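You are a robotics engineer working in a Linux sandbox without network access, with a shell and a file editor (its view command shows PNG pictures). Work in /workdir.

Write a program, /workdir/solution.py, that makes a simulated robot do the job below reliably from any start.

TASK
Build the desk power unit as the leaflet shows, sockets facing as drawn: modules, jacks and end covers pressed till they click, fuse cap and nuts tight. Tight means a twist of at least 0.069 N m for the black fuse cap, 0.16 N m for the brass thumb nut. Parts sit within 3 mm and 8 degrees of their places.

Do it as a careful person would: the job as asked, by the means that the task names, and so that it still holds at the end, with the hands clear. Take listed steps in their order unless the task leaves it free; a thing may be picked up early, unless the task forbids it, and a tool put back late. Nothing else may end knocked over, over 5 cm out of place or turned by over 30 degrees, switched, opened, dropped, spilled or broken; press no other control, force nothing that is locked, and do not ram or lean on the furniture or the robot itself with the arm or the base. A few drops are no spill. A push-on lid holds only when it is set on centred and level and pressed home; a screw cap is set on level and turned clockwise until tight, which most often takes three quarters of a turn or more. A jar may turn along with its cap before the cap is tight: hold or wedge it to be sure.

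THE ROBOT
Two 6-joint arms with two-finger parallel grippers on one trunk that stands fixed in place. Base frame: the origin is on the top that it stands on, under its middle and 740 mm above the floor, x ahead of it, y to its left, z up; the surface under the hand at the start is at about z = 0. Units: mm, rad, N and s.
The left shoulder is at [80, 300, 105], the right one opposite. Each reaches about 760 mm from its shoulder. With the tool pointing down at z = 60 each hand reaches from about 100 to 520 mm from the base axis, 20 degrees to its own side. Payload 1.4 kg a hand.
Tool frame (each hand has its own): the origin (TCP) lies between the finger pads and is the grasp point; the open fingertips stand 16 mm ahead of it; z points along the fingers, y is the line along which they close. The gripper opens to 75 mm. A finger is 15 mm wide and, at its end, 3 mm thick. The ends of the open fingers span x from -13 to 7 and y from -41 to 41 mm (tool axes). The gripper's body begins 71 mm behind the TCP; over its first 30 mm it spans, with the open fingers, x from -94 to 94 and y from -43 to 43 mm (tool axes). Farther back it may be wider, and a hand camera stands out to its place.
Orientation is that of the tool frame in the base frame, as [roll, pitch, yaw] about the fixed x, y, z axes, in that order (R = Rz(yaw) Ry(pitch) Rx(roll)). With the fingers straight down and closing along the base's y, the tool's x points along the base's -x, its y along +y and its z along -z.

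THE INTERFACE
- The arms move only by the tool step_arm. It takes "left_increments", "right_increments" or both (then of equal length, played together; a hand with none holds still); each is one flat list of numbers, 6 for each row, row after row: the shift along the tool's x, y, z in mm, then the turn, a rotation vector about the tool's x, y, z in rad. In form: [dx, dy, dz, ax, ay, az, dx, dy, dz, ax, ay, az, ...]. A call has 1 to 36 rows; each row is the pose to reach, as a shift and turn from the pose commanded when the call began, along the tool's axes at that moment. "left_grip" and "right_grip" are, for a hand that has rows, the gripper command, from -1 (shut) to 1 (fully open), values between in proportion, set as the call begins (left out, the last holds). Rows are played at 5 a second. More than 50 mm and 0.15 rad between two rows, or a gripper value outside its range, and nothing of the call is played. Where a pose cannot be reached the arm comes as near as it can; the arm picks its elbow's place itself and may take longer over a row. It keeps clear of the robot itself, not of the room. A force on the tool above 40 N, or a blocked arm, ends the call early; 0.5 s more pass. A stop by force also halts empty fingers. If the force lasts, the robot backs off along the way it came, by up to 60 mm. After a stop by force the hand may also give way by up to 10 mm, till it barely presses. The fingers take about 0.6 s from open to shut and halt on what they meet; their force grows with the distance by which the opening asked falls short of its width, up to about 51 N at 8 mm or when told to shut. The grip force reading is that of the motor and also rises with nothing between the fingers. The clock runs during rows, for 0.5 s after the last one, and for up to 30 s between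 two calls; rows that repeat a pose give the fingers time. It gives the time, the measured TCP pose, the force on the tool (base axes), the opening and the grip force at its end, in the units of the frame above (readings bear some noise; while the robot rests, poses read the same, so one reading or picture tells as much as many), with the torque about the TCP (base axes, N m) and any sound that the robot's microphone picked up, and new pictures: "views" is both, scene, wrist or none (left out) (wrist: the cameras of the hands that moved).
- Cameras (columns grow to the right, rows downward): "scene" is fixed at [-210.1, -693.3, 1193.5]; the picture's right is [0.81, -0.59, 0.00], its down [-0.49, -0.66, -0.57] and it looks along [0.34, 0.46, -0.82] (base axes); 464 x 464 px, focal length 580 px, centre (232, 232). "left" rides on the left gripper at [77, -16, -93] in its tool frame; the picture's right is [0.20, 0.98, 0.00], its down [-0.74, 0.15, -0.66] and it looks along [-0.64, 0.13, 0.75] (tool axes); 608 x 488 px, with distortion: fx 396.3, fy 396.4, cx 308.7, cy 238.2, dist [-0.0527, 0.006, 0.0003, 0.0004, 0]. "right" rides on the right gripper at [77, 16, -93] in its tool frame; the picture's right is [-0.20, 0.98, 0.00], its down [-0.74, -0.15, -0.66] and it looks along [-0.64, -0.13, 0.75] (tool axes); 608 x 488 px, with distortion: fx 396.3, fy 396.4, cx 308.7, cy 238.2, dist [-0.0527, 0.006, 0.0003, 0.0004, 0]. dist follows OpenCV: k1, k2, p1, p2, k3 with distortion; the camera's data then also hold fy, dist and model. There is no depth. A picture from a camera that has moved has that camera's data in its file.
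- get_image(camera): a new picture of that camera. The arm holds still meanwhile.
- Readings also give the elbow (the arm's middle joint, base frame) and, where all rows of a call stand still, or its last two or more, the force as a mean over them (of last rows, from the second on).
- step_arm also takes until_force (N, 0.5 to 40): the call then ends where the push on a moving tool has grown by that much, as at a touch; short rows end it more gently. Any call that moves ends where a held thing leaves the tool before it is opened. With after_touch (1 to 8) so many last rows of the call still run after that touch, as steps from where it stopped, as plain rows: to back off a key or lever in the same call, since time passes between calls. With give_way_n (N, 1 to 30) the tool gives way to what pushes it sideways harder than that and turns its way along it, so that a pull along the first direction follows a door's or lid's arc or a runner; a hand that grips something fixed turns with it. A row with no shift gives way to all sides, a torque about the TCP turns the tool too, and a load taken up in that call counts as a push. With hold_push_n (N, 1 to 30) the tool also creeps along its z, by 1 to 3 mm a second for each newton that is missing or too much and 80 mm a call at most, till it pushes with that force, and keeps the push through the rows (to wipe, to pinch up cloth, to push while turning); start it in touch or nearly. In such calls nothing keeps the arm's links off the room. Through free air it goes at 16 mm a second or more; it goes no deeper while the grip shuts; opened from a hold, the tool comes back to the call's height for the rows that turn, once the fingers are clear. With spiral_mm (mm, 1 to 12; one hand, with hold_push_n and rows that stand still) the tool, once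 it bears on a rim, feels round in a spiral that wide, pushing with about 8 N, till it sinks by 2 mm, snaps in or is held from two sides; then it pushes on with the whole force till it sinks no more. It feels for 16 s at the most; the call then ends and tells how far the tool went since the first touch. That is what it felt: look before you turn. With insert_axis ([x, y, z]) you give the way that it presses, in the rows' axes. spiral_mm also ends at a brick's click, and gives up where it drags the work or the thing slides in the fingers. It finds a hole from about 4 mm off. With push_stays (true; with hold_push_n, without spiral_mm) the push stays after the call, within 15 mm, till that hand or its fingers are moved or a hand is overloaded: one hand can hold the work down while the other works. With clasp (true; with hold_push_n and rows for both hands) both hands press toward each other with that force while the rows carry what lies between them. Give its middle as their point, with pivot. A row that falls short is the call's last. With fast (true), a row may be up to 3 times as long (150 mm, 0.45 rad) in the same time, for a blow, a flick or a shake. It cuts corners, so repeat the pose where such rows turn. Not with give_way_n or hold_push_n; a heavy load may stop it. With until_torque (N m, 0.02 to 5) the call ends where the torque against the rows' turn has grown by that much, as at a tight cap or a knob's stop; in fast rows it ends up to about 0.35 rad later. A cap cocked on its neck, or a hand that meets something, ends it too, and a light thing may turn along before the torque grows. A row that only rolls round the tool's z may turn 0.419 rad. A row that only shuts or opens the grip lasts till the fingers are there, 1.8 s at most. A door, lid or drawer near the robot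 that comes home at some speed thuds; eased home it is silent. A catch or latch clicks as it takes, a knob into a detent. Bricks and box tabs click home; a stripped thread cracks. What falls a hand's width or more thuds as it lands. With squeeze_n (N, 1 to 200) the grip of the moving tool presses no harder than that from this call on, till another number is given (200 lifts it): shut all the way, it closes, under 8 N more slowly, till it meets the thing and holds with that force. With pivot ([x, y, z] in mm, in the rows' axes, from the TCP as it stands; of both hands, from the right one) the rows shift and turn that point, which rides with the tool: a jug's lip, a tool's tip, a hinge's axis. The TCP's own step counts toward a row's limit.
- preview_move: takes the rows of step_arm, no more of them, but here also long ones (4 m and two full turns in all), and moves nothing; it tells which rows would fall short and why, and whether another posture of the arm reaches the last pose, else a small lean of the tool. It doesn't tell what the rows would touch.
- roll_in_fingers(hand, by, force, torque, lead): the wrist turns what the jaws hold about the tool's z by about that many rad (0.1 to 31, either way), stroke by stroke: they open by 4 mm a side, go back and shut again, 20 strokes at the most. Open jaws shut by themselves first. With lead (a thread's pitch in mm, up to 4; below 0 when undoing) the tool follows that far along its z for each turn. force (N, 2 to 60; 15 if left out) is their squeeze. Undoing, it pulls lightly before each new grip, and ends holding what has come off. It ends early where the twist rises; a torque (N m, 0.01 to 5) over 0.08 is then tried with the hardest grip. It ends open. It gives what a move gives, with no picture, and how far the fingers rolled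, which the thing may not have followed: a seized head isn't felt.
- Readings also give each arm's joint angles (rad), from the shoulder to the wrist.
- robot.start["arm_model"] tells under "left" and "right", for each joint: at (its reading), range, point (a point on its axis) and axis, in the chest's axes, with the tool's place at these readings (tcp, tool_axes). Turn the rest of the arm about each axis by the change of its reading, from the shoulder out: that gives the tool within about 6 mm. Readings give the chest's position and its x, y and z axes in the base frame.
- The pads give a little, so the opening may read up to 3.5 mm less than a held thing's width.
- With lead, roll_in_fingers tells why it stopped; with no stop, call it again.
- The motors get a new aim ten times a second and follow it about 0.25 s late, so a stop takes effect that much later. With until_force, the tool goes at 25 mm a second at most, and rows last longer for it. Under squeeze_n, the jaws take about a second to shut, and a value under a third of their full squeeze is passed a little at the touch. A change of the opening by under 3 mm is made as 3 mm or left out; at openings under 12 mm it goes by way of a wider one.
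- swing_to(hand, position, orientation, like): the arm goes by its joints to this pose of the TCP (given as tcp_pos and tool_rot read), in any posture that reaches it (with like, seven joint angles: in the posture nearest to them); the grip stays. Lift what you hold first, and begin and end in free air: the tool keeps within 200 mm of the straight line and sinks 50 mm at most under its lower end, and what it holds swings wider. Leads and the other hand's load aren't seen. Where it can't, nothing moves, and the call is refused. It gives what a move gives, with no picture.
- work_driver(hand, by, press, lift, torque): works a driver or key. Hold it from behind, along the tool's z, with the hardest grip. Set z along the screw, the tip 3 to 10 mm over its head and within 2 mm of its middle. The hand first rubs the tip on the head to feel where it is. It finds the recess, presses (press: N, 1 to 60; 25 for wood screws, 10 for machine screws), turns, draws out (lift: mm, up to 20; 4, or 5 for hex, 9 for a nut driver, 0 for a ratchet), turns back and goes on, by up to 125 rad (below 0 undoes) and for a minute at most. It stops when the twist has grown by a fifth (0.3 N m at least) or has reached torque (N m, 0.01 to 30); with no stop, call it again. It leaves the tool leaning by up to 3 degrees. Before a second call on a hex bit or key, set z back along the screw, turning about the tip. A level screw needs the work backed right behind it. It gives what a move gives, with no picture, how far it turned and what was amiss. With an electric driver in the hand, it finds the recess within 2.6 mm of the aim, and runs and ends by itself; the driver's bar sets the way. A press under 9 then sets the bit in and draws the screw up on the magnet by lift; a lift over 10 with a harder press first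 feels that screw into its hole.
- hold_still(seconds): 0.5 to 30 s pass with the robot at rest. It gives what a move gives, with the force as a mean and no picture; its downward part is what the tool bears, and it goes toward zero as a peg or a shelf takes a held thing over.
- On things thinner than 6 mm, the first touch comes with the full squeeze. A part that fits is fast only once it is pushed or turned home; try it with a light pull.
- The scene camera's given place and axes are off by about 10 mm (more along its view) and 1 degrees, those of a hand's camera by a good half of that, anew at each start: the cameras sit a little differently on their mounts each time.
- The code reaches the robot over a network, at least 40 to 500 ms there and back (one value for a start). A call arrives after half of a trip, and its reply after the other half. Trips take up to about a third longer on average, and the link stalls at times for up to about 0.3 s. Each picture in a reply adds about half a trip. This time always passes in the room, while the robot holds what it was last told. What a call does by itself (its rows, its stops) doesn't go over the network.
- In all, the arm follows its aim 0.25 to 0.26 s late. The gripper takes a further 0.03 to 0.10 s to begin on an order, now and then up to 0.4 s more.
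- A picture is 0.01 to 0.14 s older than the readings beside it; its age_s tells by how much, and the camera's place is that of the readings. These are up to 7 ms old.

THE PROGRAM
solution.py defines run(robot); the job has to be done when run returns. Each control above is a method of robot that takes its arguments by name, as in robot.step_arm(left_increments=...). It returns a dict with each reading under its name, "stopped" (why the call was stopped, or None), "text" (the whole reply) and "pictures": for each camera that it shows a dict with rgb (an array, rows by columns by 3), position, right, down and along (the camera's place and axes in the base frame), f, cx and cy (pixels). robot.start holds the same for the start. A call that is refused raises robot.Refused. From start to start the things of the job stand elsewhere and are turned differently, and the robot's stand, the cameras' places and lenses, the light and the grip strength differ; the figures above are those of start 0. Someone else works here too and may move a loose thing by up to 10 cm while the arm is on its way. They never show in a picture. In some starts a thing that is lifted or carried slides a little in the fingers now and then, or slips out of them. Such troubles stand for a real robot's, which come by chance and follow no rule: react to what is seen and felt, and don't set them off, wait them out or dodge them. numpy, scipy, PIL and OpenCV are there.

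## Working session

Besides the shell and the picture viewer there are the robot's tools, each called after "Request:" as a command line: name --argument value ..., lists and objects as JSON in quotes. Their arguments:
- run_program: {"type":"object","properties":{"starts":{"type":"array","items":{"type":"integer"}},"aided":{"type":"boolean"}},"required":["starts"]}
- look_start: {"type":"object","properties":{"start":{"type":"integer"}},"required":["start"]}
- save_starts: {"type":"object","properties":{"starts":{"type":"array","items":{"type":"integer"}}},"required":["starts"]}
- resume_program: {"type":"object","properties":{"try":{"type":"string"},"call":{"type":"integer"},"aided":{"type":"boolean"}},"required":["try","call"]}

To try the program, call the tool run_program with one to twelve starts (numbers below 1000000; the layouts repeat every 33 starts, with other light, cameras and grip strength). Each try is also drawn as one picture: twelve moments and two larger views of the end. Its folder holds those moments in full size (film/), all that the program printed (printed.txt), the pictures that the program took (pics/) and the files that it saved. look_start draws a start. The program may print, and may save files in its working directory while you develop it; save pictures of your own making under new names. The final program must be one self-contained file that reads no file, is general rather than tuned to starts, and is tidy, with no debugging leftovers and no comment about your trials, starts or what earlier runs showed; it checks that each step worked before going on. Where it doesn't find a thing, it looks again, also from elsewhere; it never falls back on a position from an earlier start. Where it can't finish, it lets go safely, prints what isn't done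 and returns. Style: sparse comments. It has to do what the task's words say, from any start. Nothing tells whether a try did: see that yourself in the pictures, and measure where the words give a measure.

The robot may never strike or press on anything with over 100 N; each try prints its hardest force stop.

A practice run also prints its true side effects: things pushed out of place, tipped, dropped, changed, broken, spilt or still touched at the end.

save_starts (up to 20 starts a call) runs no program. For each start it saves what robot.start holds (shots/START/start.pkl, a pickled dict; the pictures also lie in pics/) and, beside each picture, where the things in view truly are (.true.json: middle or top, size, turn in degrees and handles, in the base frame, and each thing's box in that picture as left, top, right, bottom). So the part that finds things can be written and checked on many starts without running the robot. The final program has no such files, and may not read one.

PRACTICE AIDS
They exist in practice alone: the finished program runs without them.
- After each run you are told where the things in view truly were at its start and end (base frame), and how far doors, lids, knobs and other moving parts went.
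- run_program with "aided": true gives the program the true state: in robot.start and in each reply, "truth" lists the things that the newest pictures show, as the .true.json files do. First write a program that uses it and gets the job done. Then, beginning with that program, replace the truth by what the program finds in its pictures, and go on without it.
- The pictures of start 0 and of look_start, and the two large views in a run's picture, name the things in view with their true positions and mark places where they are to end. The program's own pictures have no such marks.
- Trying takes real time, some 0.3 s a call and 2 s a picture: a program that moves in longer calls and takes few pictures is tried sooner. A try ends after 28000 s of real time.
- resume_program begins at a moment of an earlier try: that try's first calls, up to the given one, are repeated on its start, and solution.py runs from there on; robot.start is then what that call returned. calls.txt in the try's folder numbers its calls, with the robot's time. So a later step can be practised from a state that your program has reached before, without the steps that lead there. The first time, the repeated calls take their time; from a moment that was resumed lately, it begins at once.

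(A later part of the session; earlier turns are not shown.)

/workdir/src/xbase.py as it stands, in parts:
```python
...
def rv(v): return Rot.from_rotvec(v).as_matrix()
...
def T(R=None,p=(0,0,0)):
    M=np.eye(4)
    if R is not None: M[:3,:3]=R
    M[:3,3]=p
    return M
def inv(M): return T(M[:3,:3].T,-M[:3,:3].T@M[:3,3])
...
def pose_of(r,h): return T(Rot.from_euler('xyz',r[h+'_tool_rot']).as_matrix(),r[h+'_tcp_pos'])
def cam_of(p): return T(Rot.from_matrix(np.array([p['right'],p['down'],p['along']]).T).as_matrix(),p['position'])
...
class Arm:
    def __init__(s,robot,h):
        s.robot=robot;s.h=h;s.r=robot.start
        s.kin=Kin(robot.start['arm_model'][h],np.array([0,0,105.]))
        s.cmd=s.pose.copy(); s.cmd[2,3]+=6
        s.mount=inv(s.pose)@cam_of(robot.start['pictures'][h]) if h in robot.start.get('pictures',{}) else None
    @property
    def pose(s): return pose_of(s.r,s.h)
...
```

View /workdir/tmp/m.png

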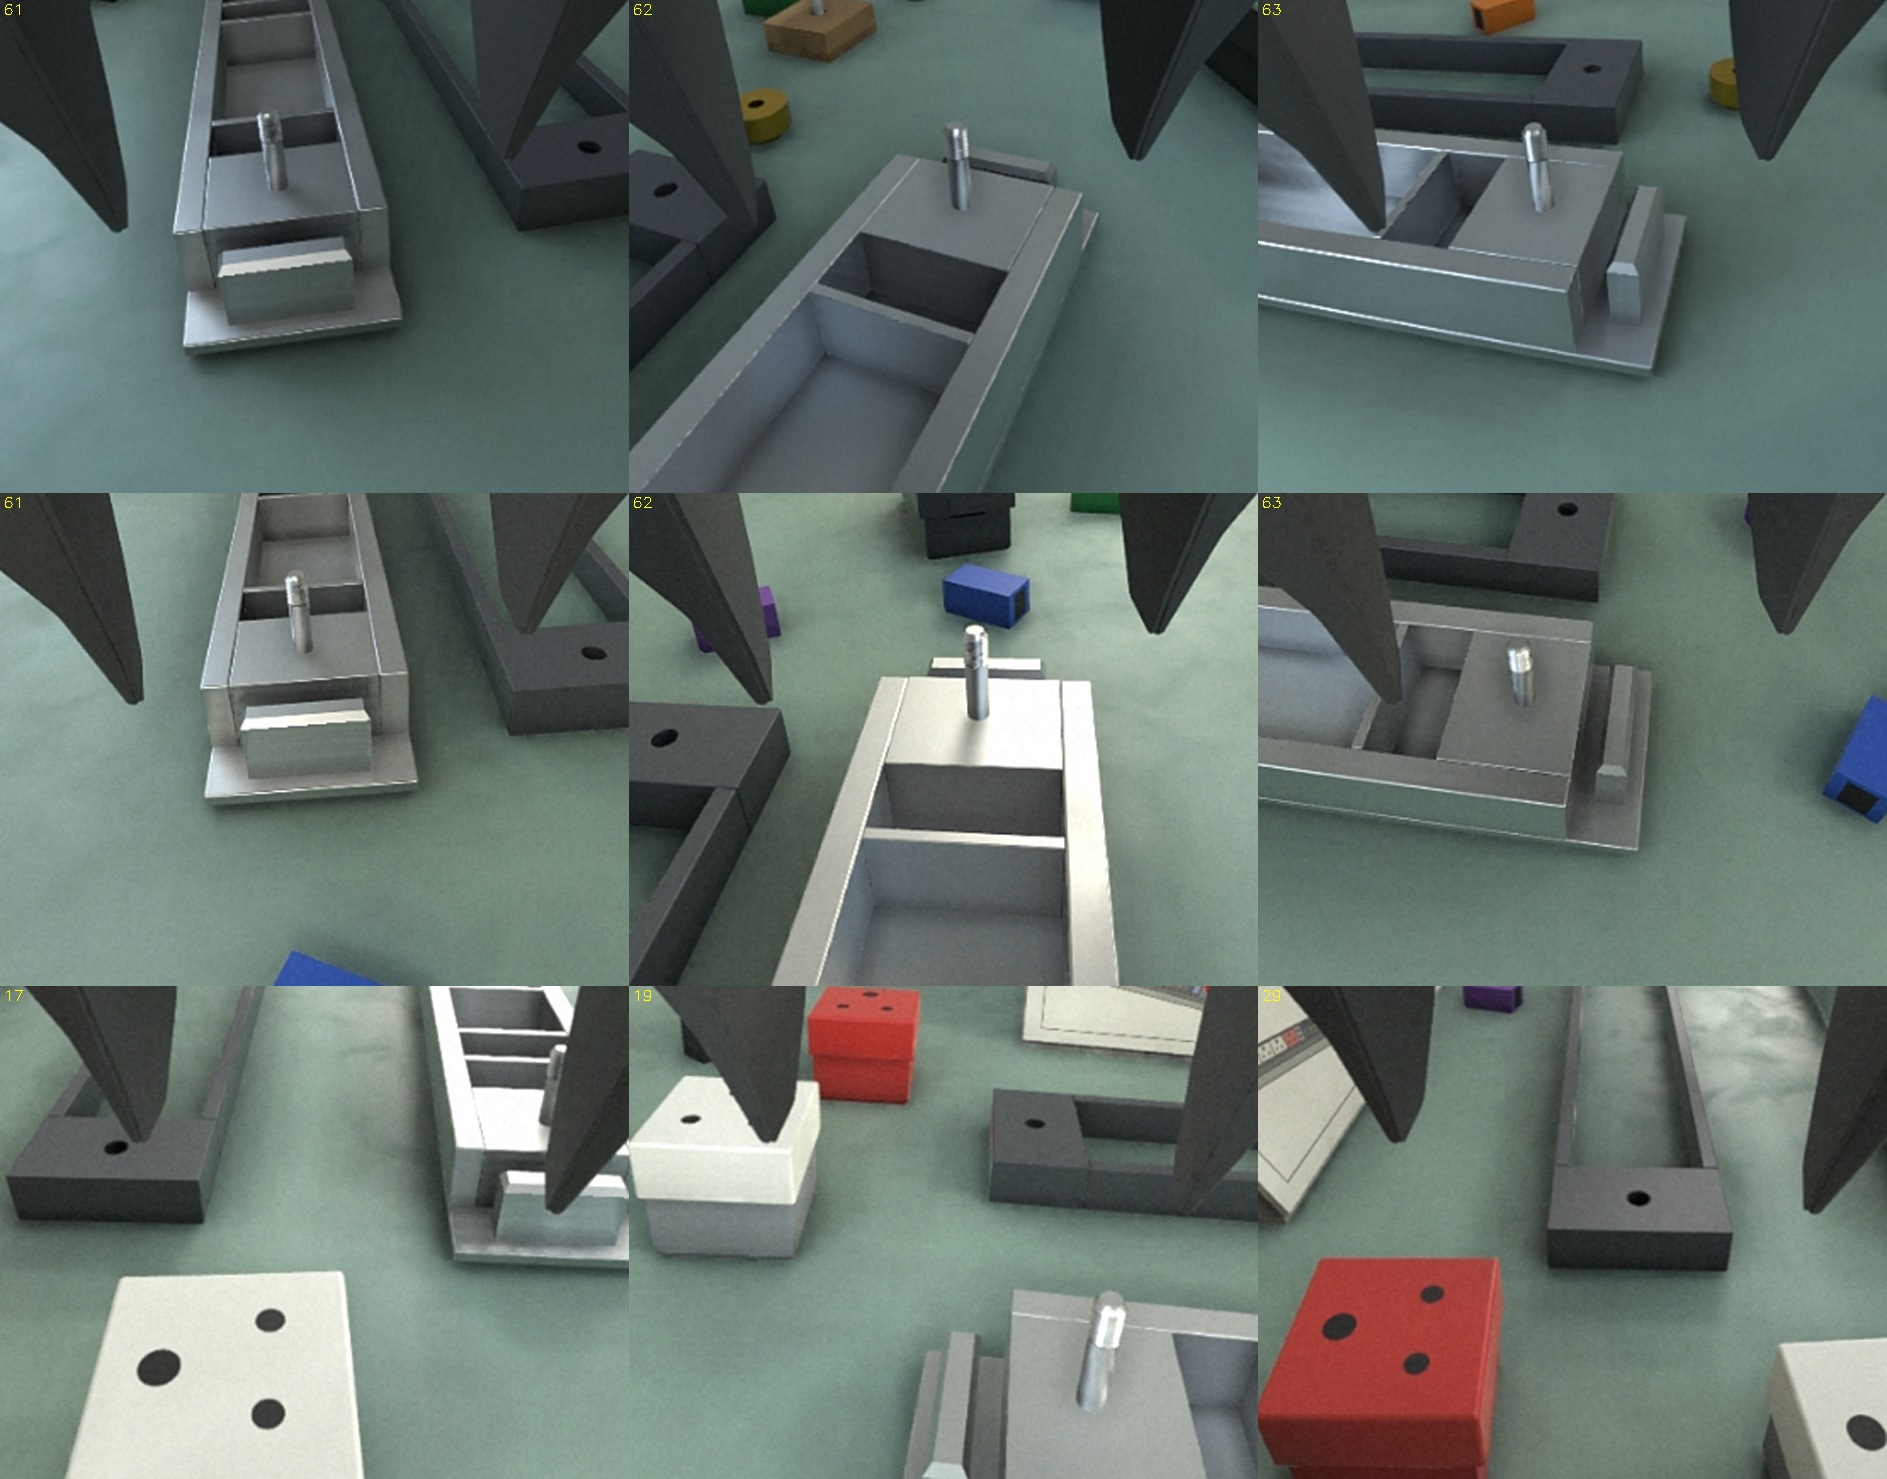

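```bash
cd /workdir
cat > tmp/v.py <<'E'
import cv2,numpy as np
o=[]
for f in('070','074'):
    im=cv2.imread(f'runs/006_start11/pics/{f}_right.png')[140:]
    im=(255*np.clip(im/140.,0,1)**.7).astype(np.uint8)
    im=cv2.resize(im,None,fx=2.5,fy=2.5,interpolation=cv2.INTER_CUBIC)
    o.append(im)
cv2.imwrite('tmp/m.png',np.vstack(o))
E
python3 tmp/v.py
```

```text
(no output)
```

View /workdir/tmp/m.png

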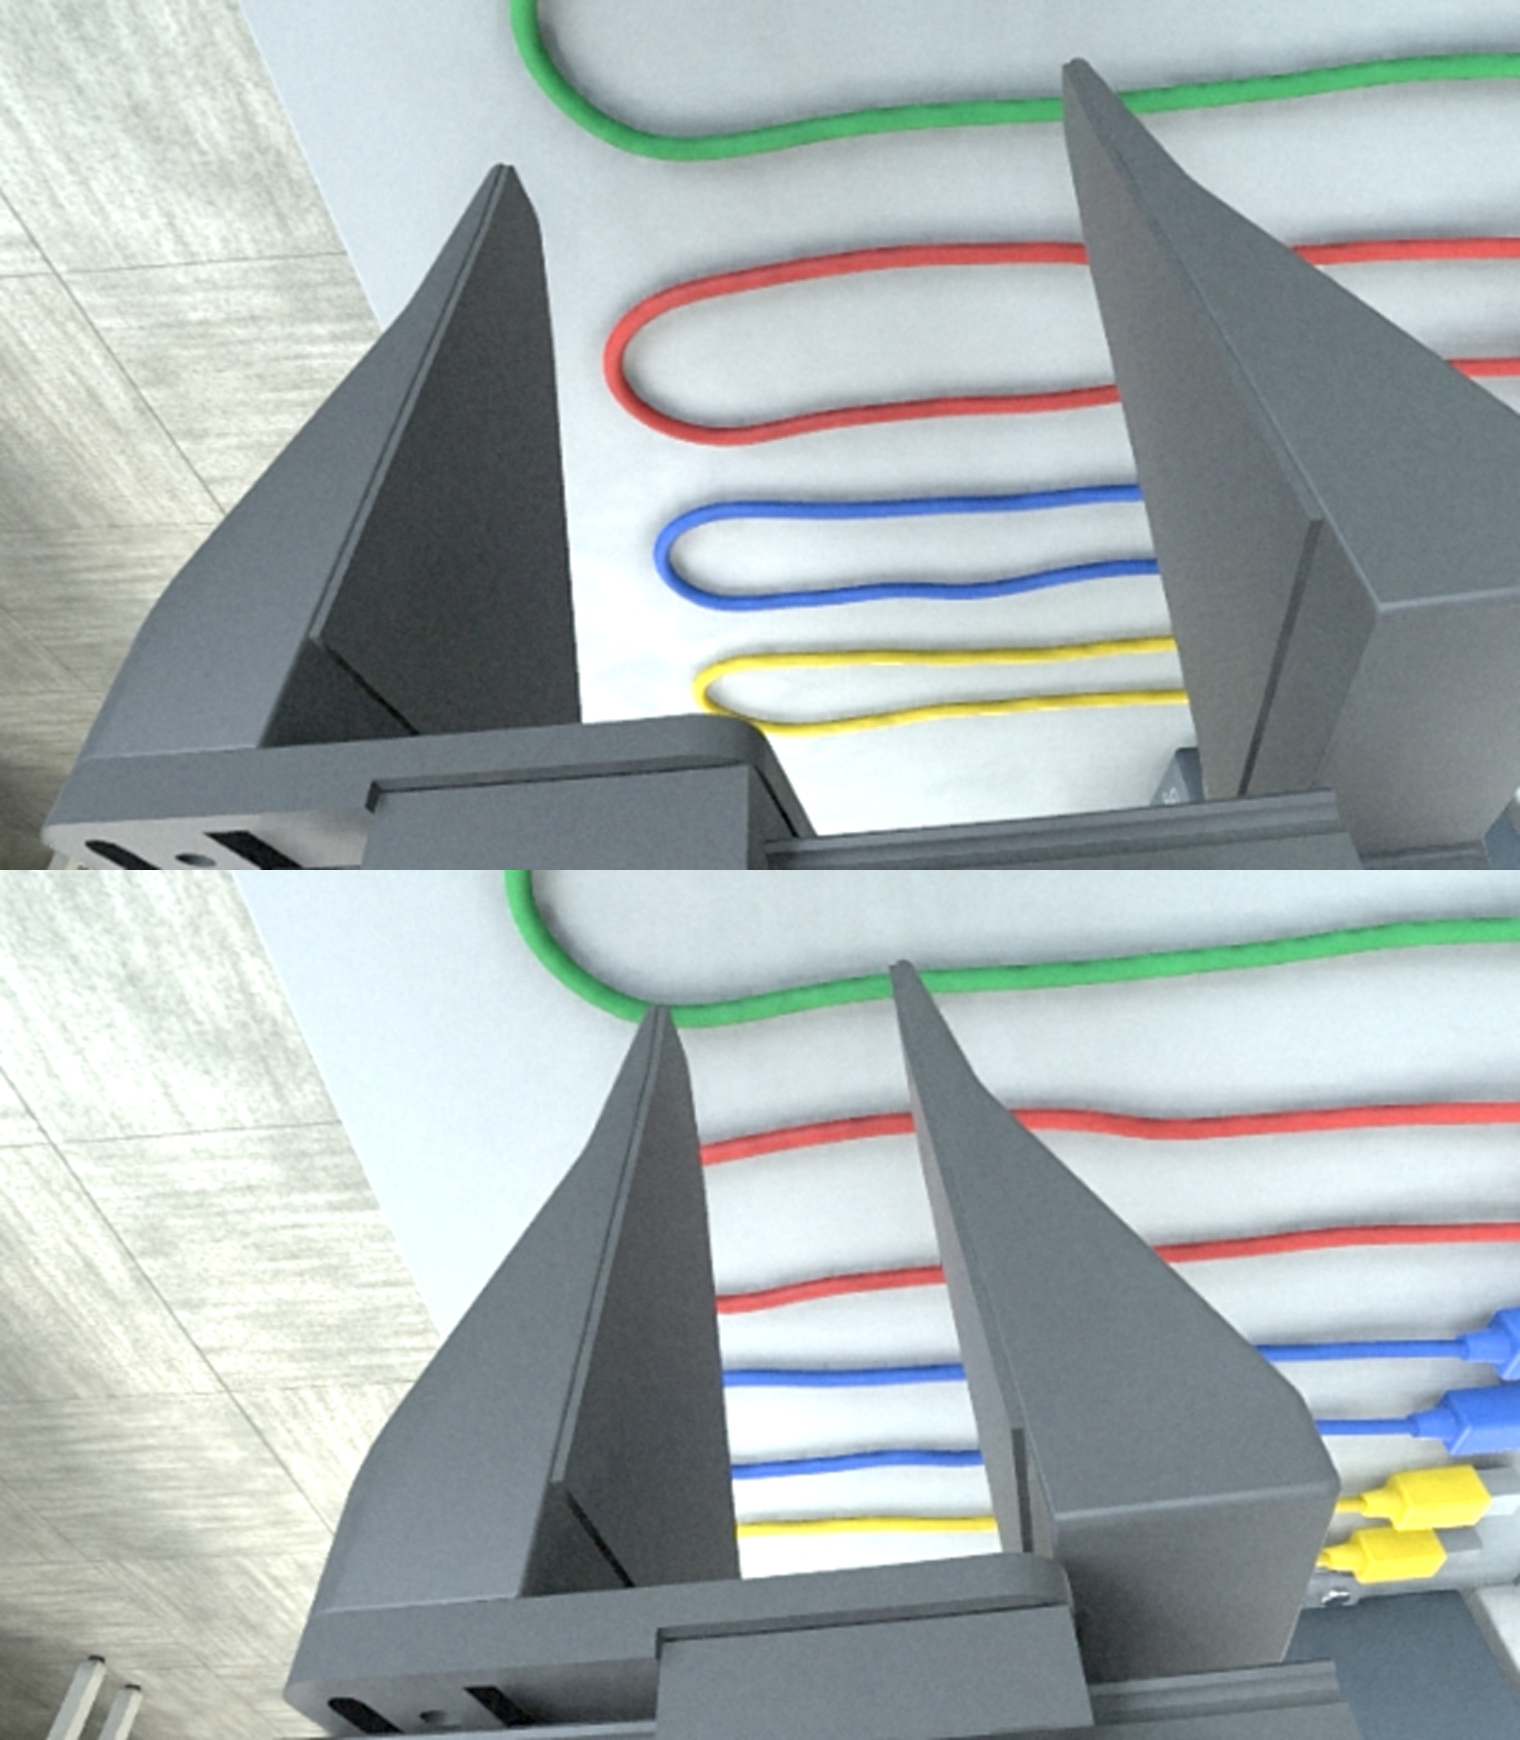

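```bash
cd /workdir && cat > tmp/v.py <<'E'
import sys; sys.path.insert(0,'src')
from xbase import *
from scipy.optimize import least_squares
np.set_printoptions(precision=1,suppress=True,linewidth=200)
d=pickle.load(open('shots/11/start.pkl','rb'));p=d['pictures']['right']
M=inv(pose_of(d,'right'))@cam_of(p)
K=np.array([[p['f'],0,p['cx']],[0,p['fy'],p['cy']],[0,0,1]])
O={(-1,75):dict(ti=(513,166),to=(495,167),tb=(539,217),knee=(408,303),o2=(172,583),o3=(135,640),pad=(322,640)),
(1,75):dict(ti=(1063,64),to=(1085,61),tb=(1066,140),knee=(1192,180),pad=(1310,519),fc=(1380,610)),
(-1,30):dict(ti=(668,138),to=(651,138),tb=(688,190),knee=(586,283),o2=(374,575),o3=(347,635),pad=(562,610)),
(1,30):dict(ti=(891,94),to=(912,93),knee=(980,214),o2=(1298,520),o3=(1339,612),pad=(1013,559),fc=(1056,650))}
O[-1,75].update(c1=(258,747),c2=(82,762),c3=(370,782),c4=(42,830),c5=(755,722));O[-1,30].update(c1=(519,727),c2=(312,744),c3=(656,760),c4=(284,822),c5=(1060,688))
O[0,0]=dict()
names=sorted({n for v in O.values() for n in v})
def res(x):
    C=inv(M@T(rv(x[3:6]),x[:3]));r=[]
    for (s,g),v in O.items():
        for n,uv in v.items():
            X=x[6+3*names.index(n):][:3];X=np.array([X[0],s*(X[1]+g/2),X[2]])
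            q=cv2.projectPoints((C[:3,:3]@X+C[:3,3])[None],np.zeros(3),np.zeros(3),K,p['dist'])[0].ravel()
            r+=list(q-(np.array(uv)/2.5-.3+[0,140]))
    t=x[6+3*names.index('ti'):][:3]
    return np.r_[r,x[:3]/10,x[3:6]/.1,(t[2]-16)]
x=least_squares(res,np.r_[np.zeros(6),np.tile([5,5,-20.],len(names))])
print(np.abs(x.fun).max(),x.x[:3],np.degrees(x.x[3:6]))
for i,n in enumerate(names): print(n,x.x[6+3*i:][:3])
C=M@T(rv(x.x[3:6]),x.x[:3])
for uv,y in(((581,720),-37.5),((1205,795),37.5),((739,708),-15)):
    r=C[:3,:3]@np.r_[cv2.undistortPoints(np.array([[np.array(uv)/2.5+[0,140]]]),K,p['dist']).ravel(),1]
    print(C[:3,3]+r*(y-C[1,3])/r[1])
E
python3 tmp/v.py
```

```text
13.710403038325808 [-0.6 -1.4  1.8] [ 0.5 -1.4 -1.2]
c1 [  6.8   3.6 -58.8]
c2 [  4.4  22.7 -58.5]
c3 [  7.2  -7.7 -61.8]
c4 [  5.2  22.2 -64.5]
c5 [  4.2 -36.4 -57.3]
fc [  6.1   6.6 -54.4]
knee [ 7.9  7.  -7.5]
o2 [ -4.8  30.4 -37.4]
o3 [ -5.4  31.2 -44.8]
pad [  3.4   4.8 -46.1]
tb [ 1.2 -1.9 14. ]
ti [ 9.7 -1.1 16. ]
to [ 9.6  1.5 16.3]
[-48.4 -37.5 -32.8]
[-39.8  37.5 -49.1]
[-45.5 -15.  -33.7]
```

```bash
cd /workdir && sed -i 's/^O\[0,0\]=dict()/O={(s,g):{n+str(s):uv for n,uv in v.items()} for (s,g),v in O.items()}/; s/names.index(.ti.)/names.index("ti1")/; s/(t\[2\]-16)\]/(t[2]-16),t-x[6+3*names.index("ti-1"):][:3]]/' tmp/v.py && python3 tmp/v.py
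```

```text
2.8669805136910895 [-3.1  1.9 -1.2] [-0.8  0.3  0.1]
c1-1 [  4.9   5.5 -63.5]
c2-1 [  2.   25.1 -62.5]
c3-1 [  5.6  -5.9 -67.1]
c4-1 [  2.8  25.  -68.6]
c5-1 [  3.3 -35.1 -63.7]
fc1 [  5.6   5.3 -61.7]
knee-1 [  2.5   8.2 -10.8]
knee1 [  4.8   7.5 -12.7]
o2-1 [ -0.6  26.3 -44.6]
o21 [-10.5  31.  -44.7]
o3-1 [  0.6  26.4 -51.3]
o31 [-33.8  39.6 -43. ]
pad-1 [  3.5   4.  -53.6]
pad1 [  5.1   3.6 -53.9]
tb-1 [-7.4 -0.  15.6]
tb1 [ 13.3  -5.8 -13.3]
ti-1 [ 2.1  0.3 15.6]
ti1 [ 2.7  0.3 16. ]
to-1 [ 3.2  2.3 14.6]
to1 [ 2.9  3.  15.5]
[-49.2 -37.5 -39.9]
[-46.3  37.5 -56.2]
[-45.3 -15.  -41.8]
```

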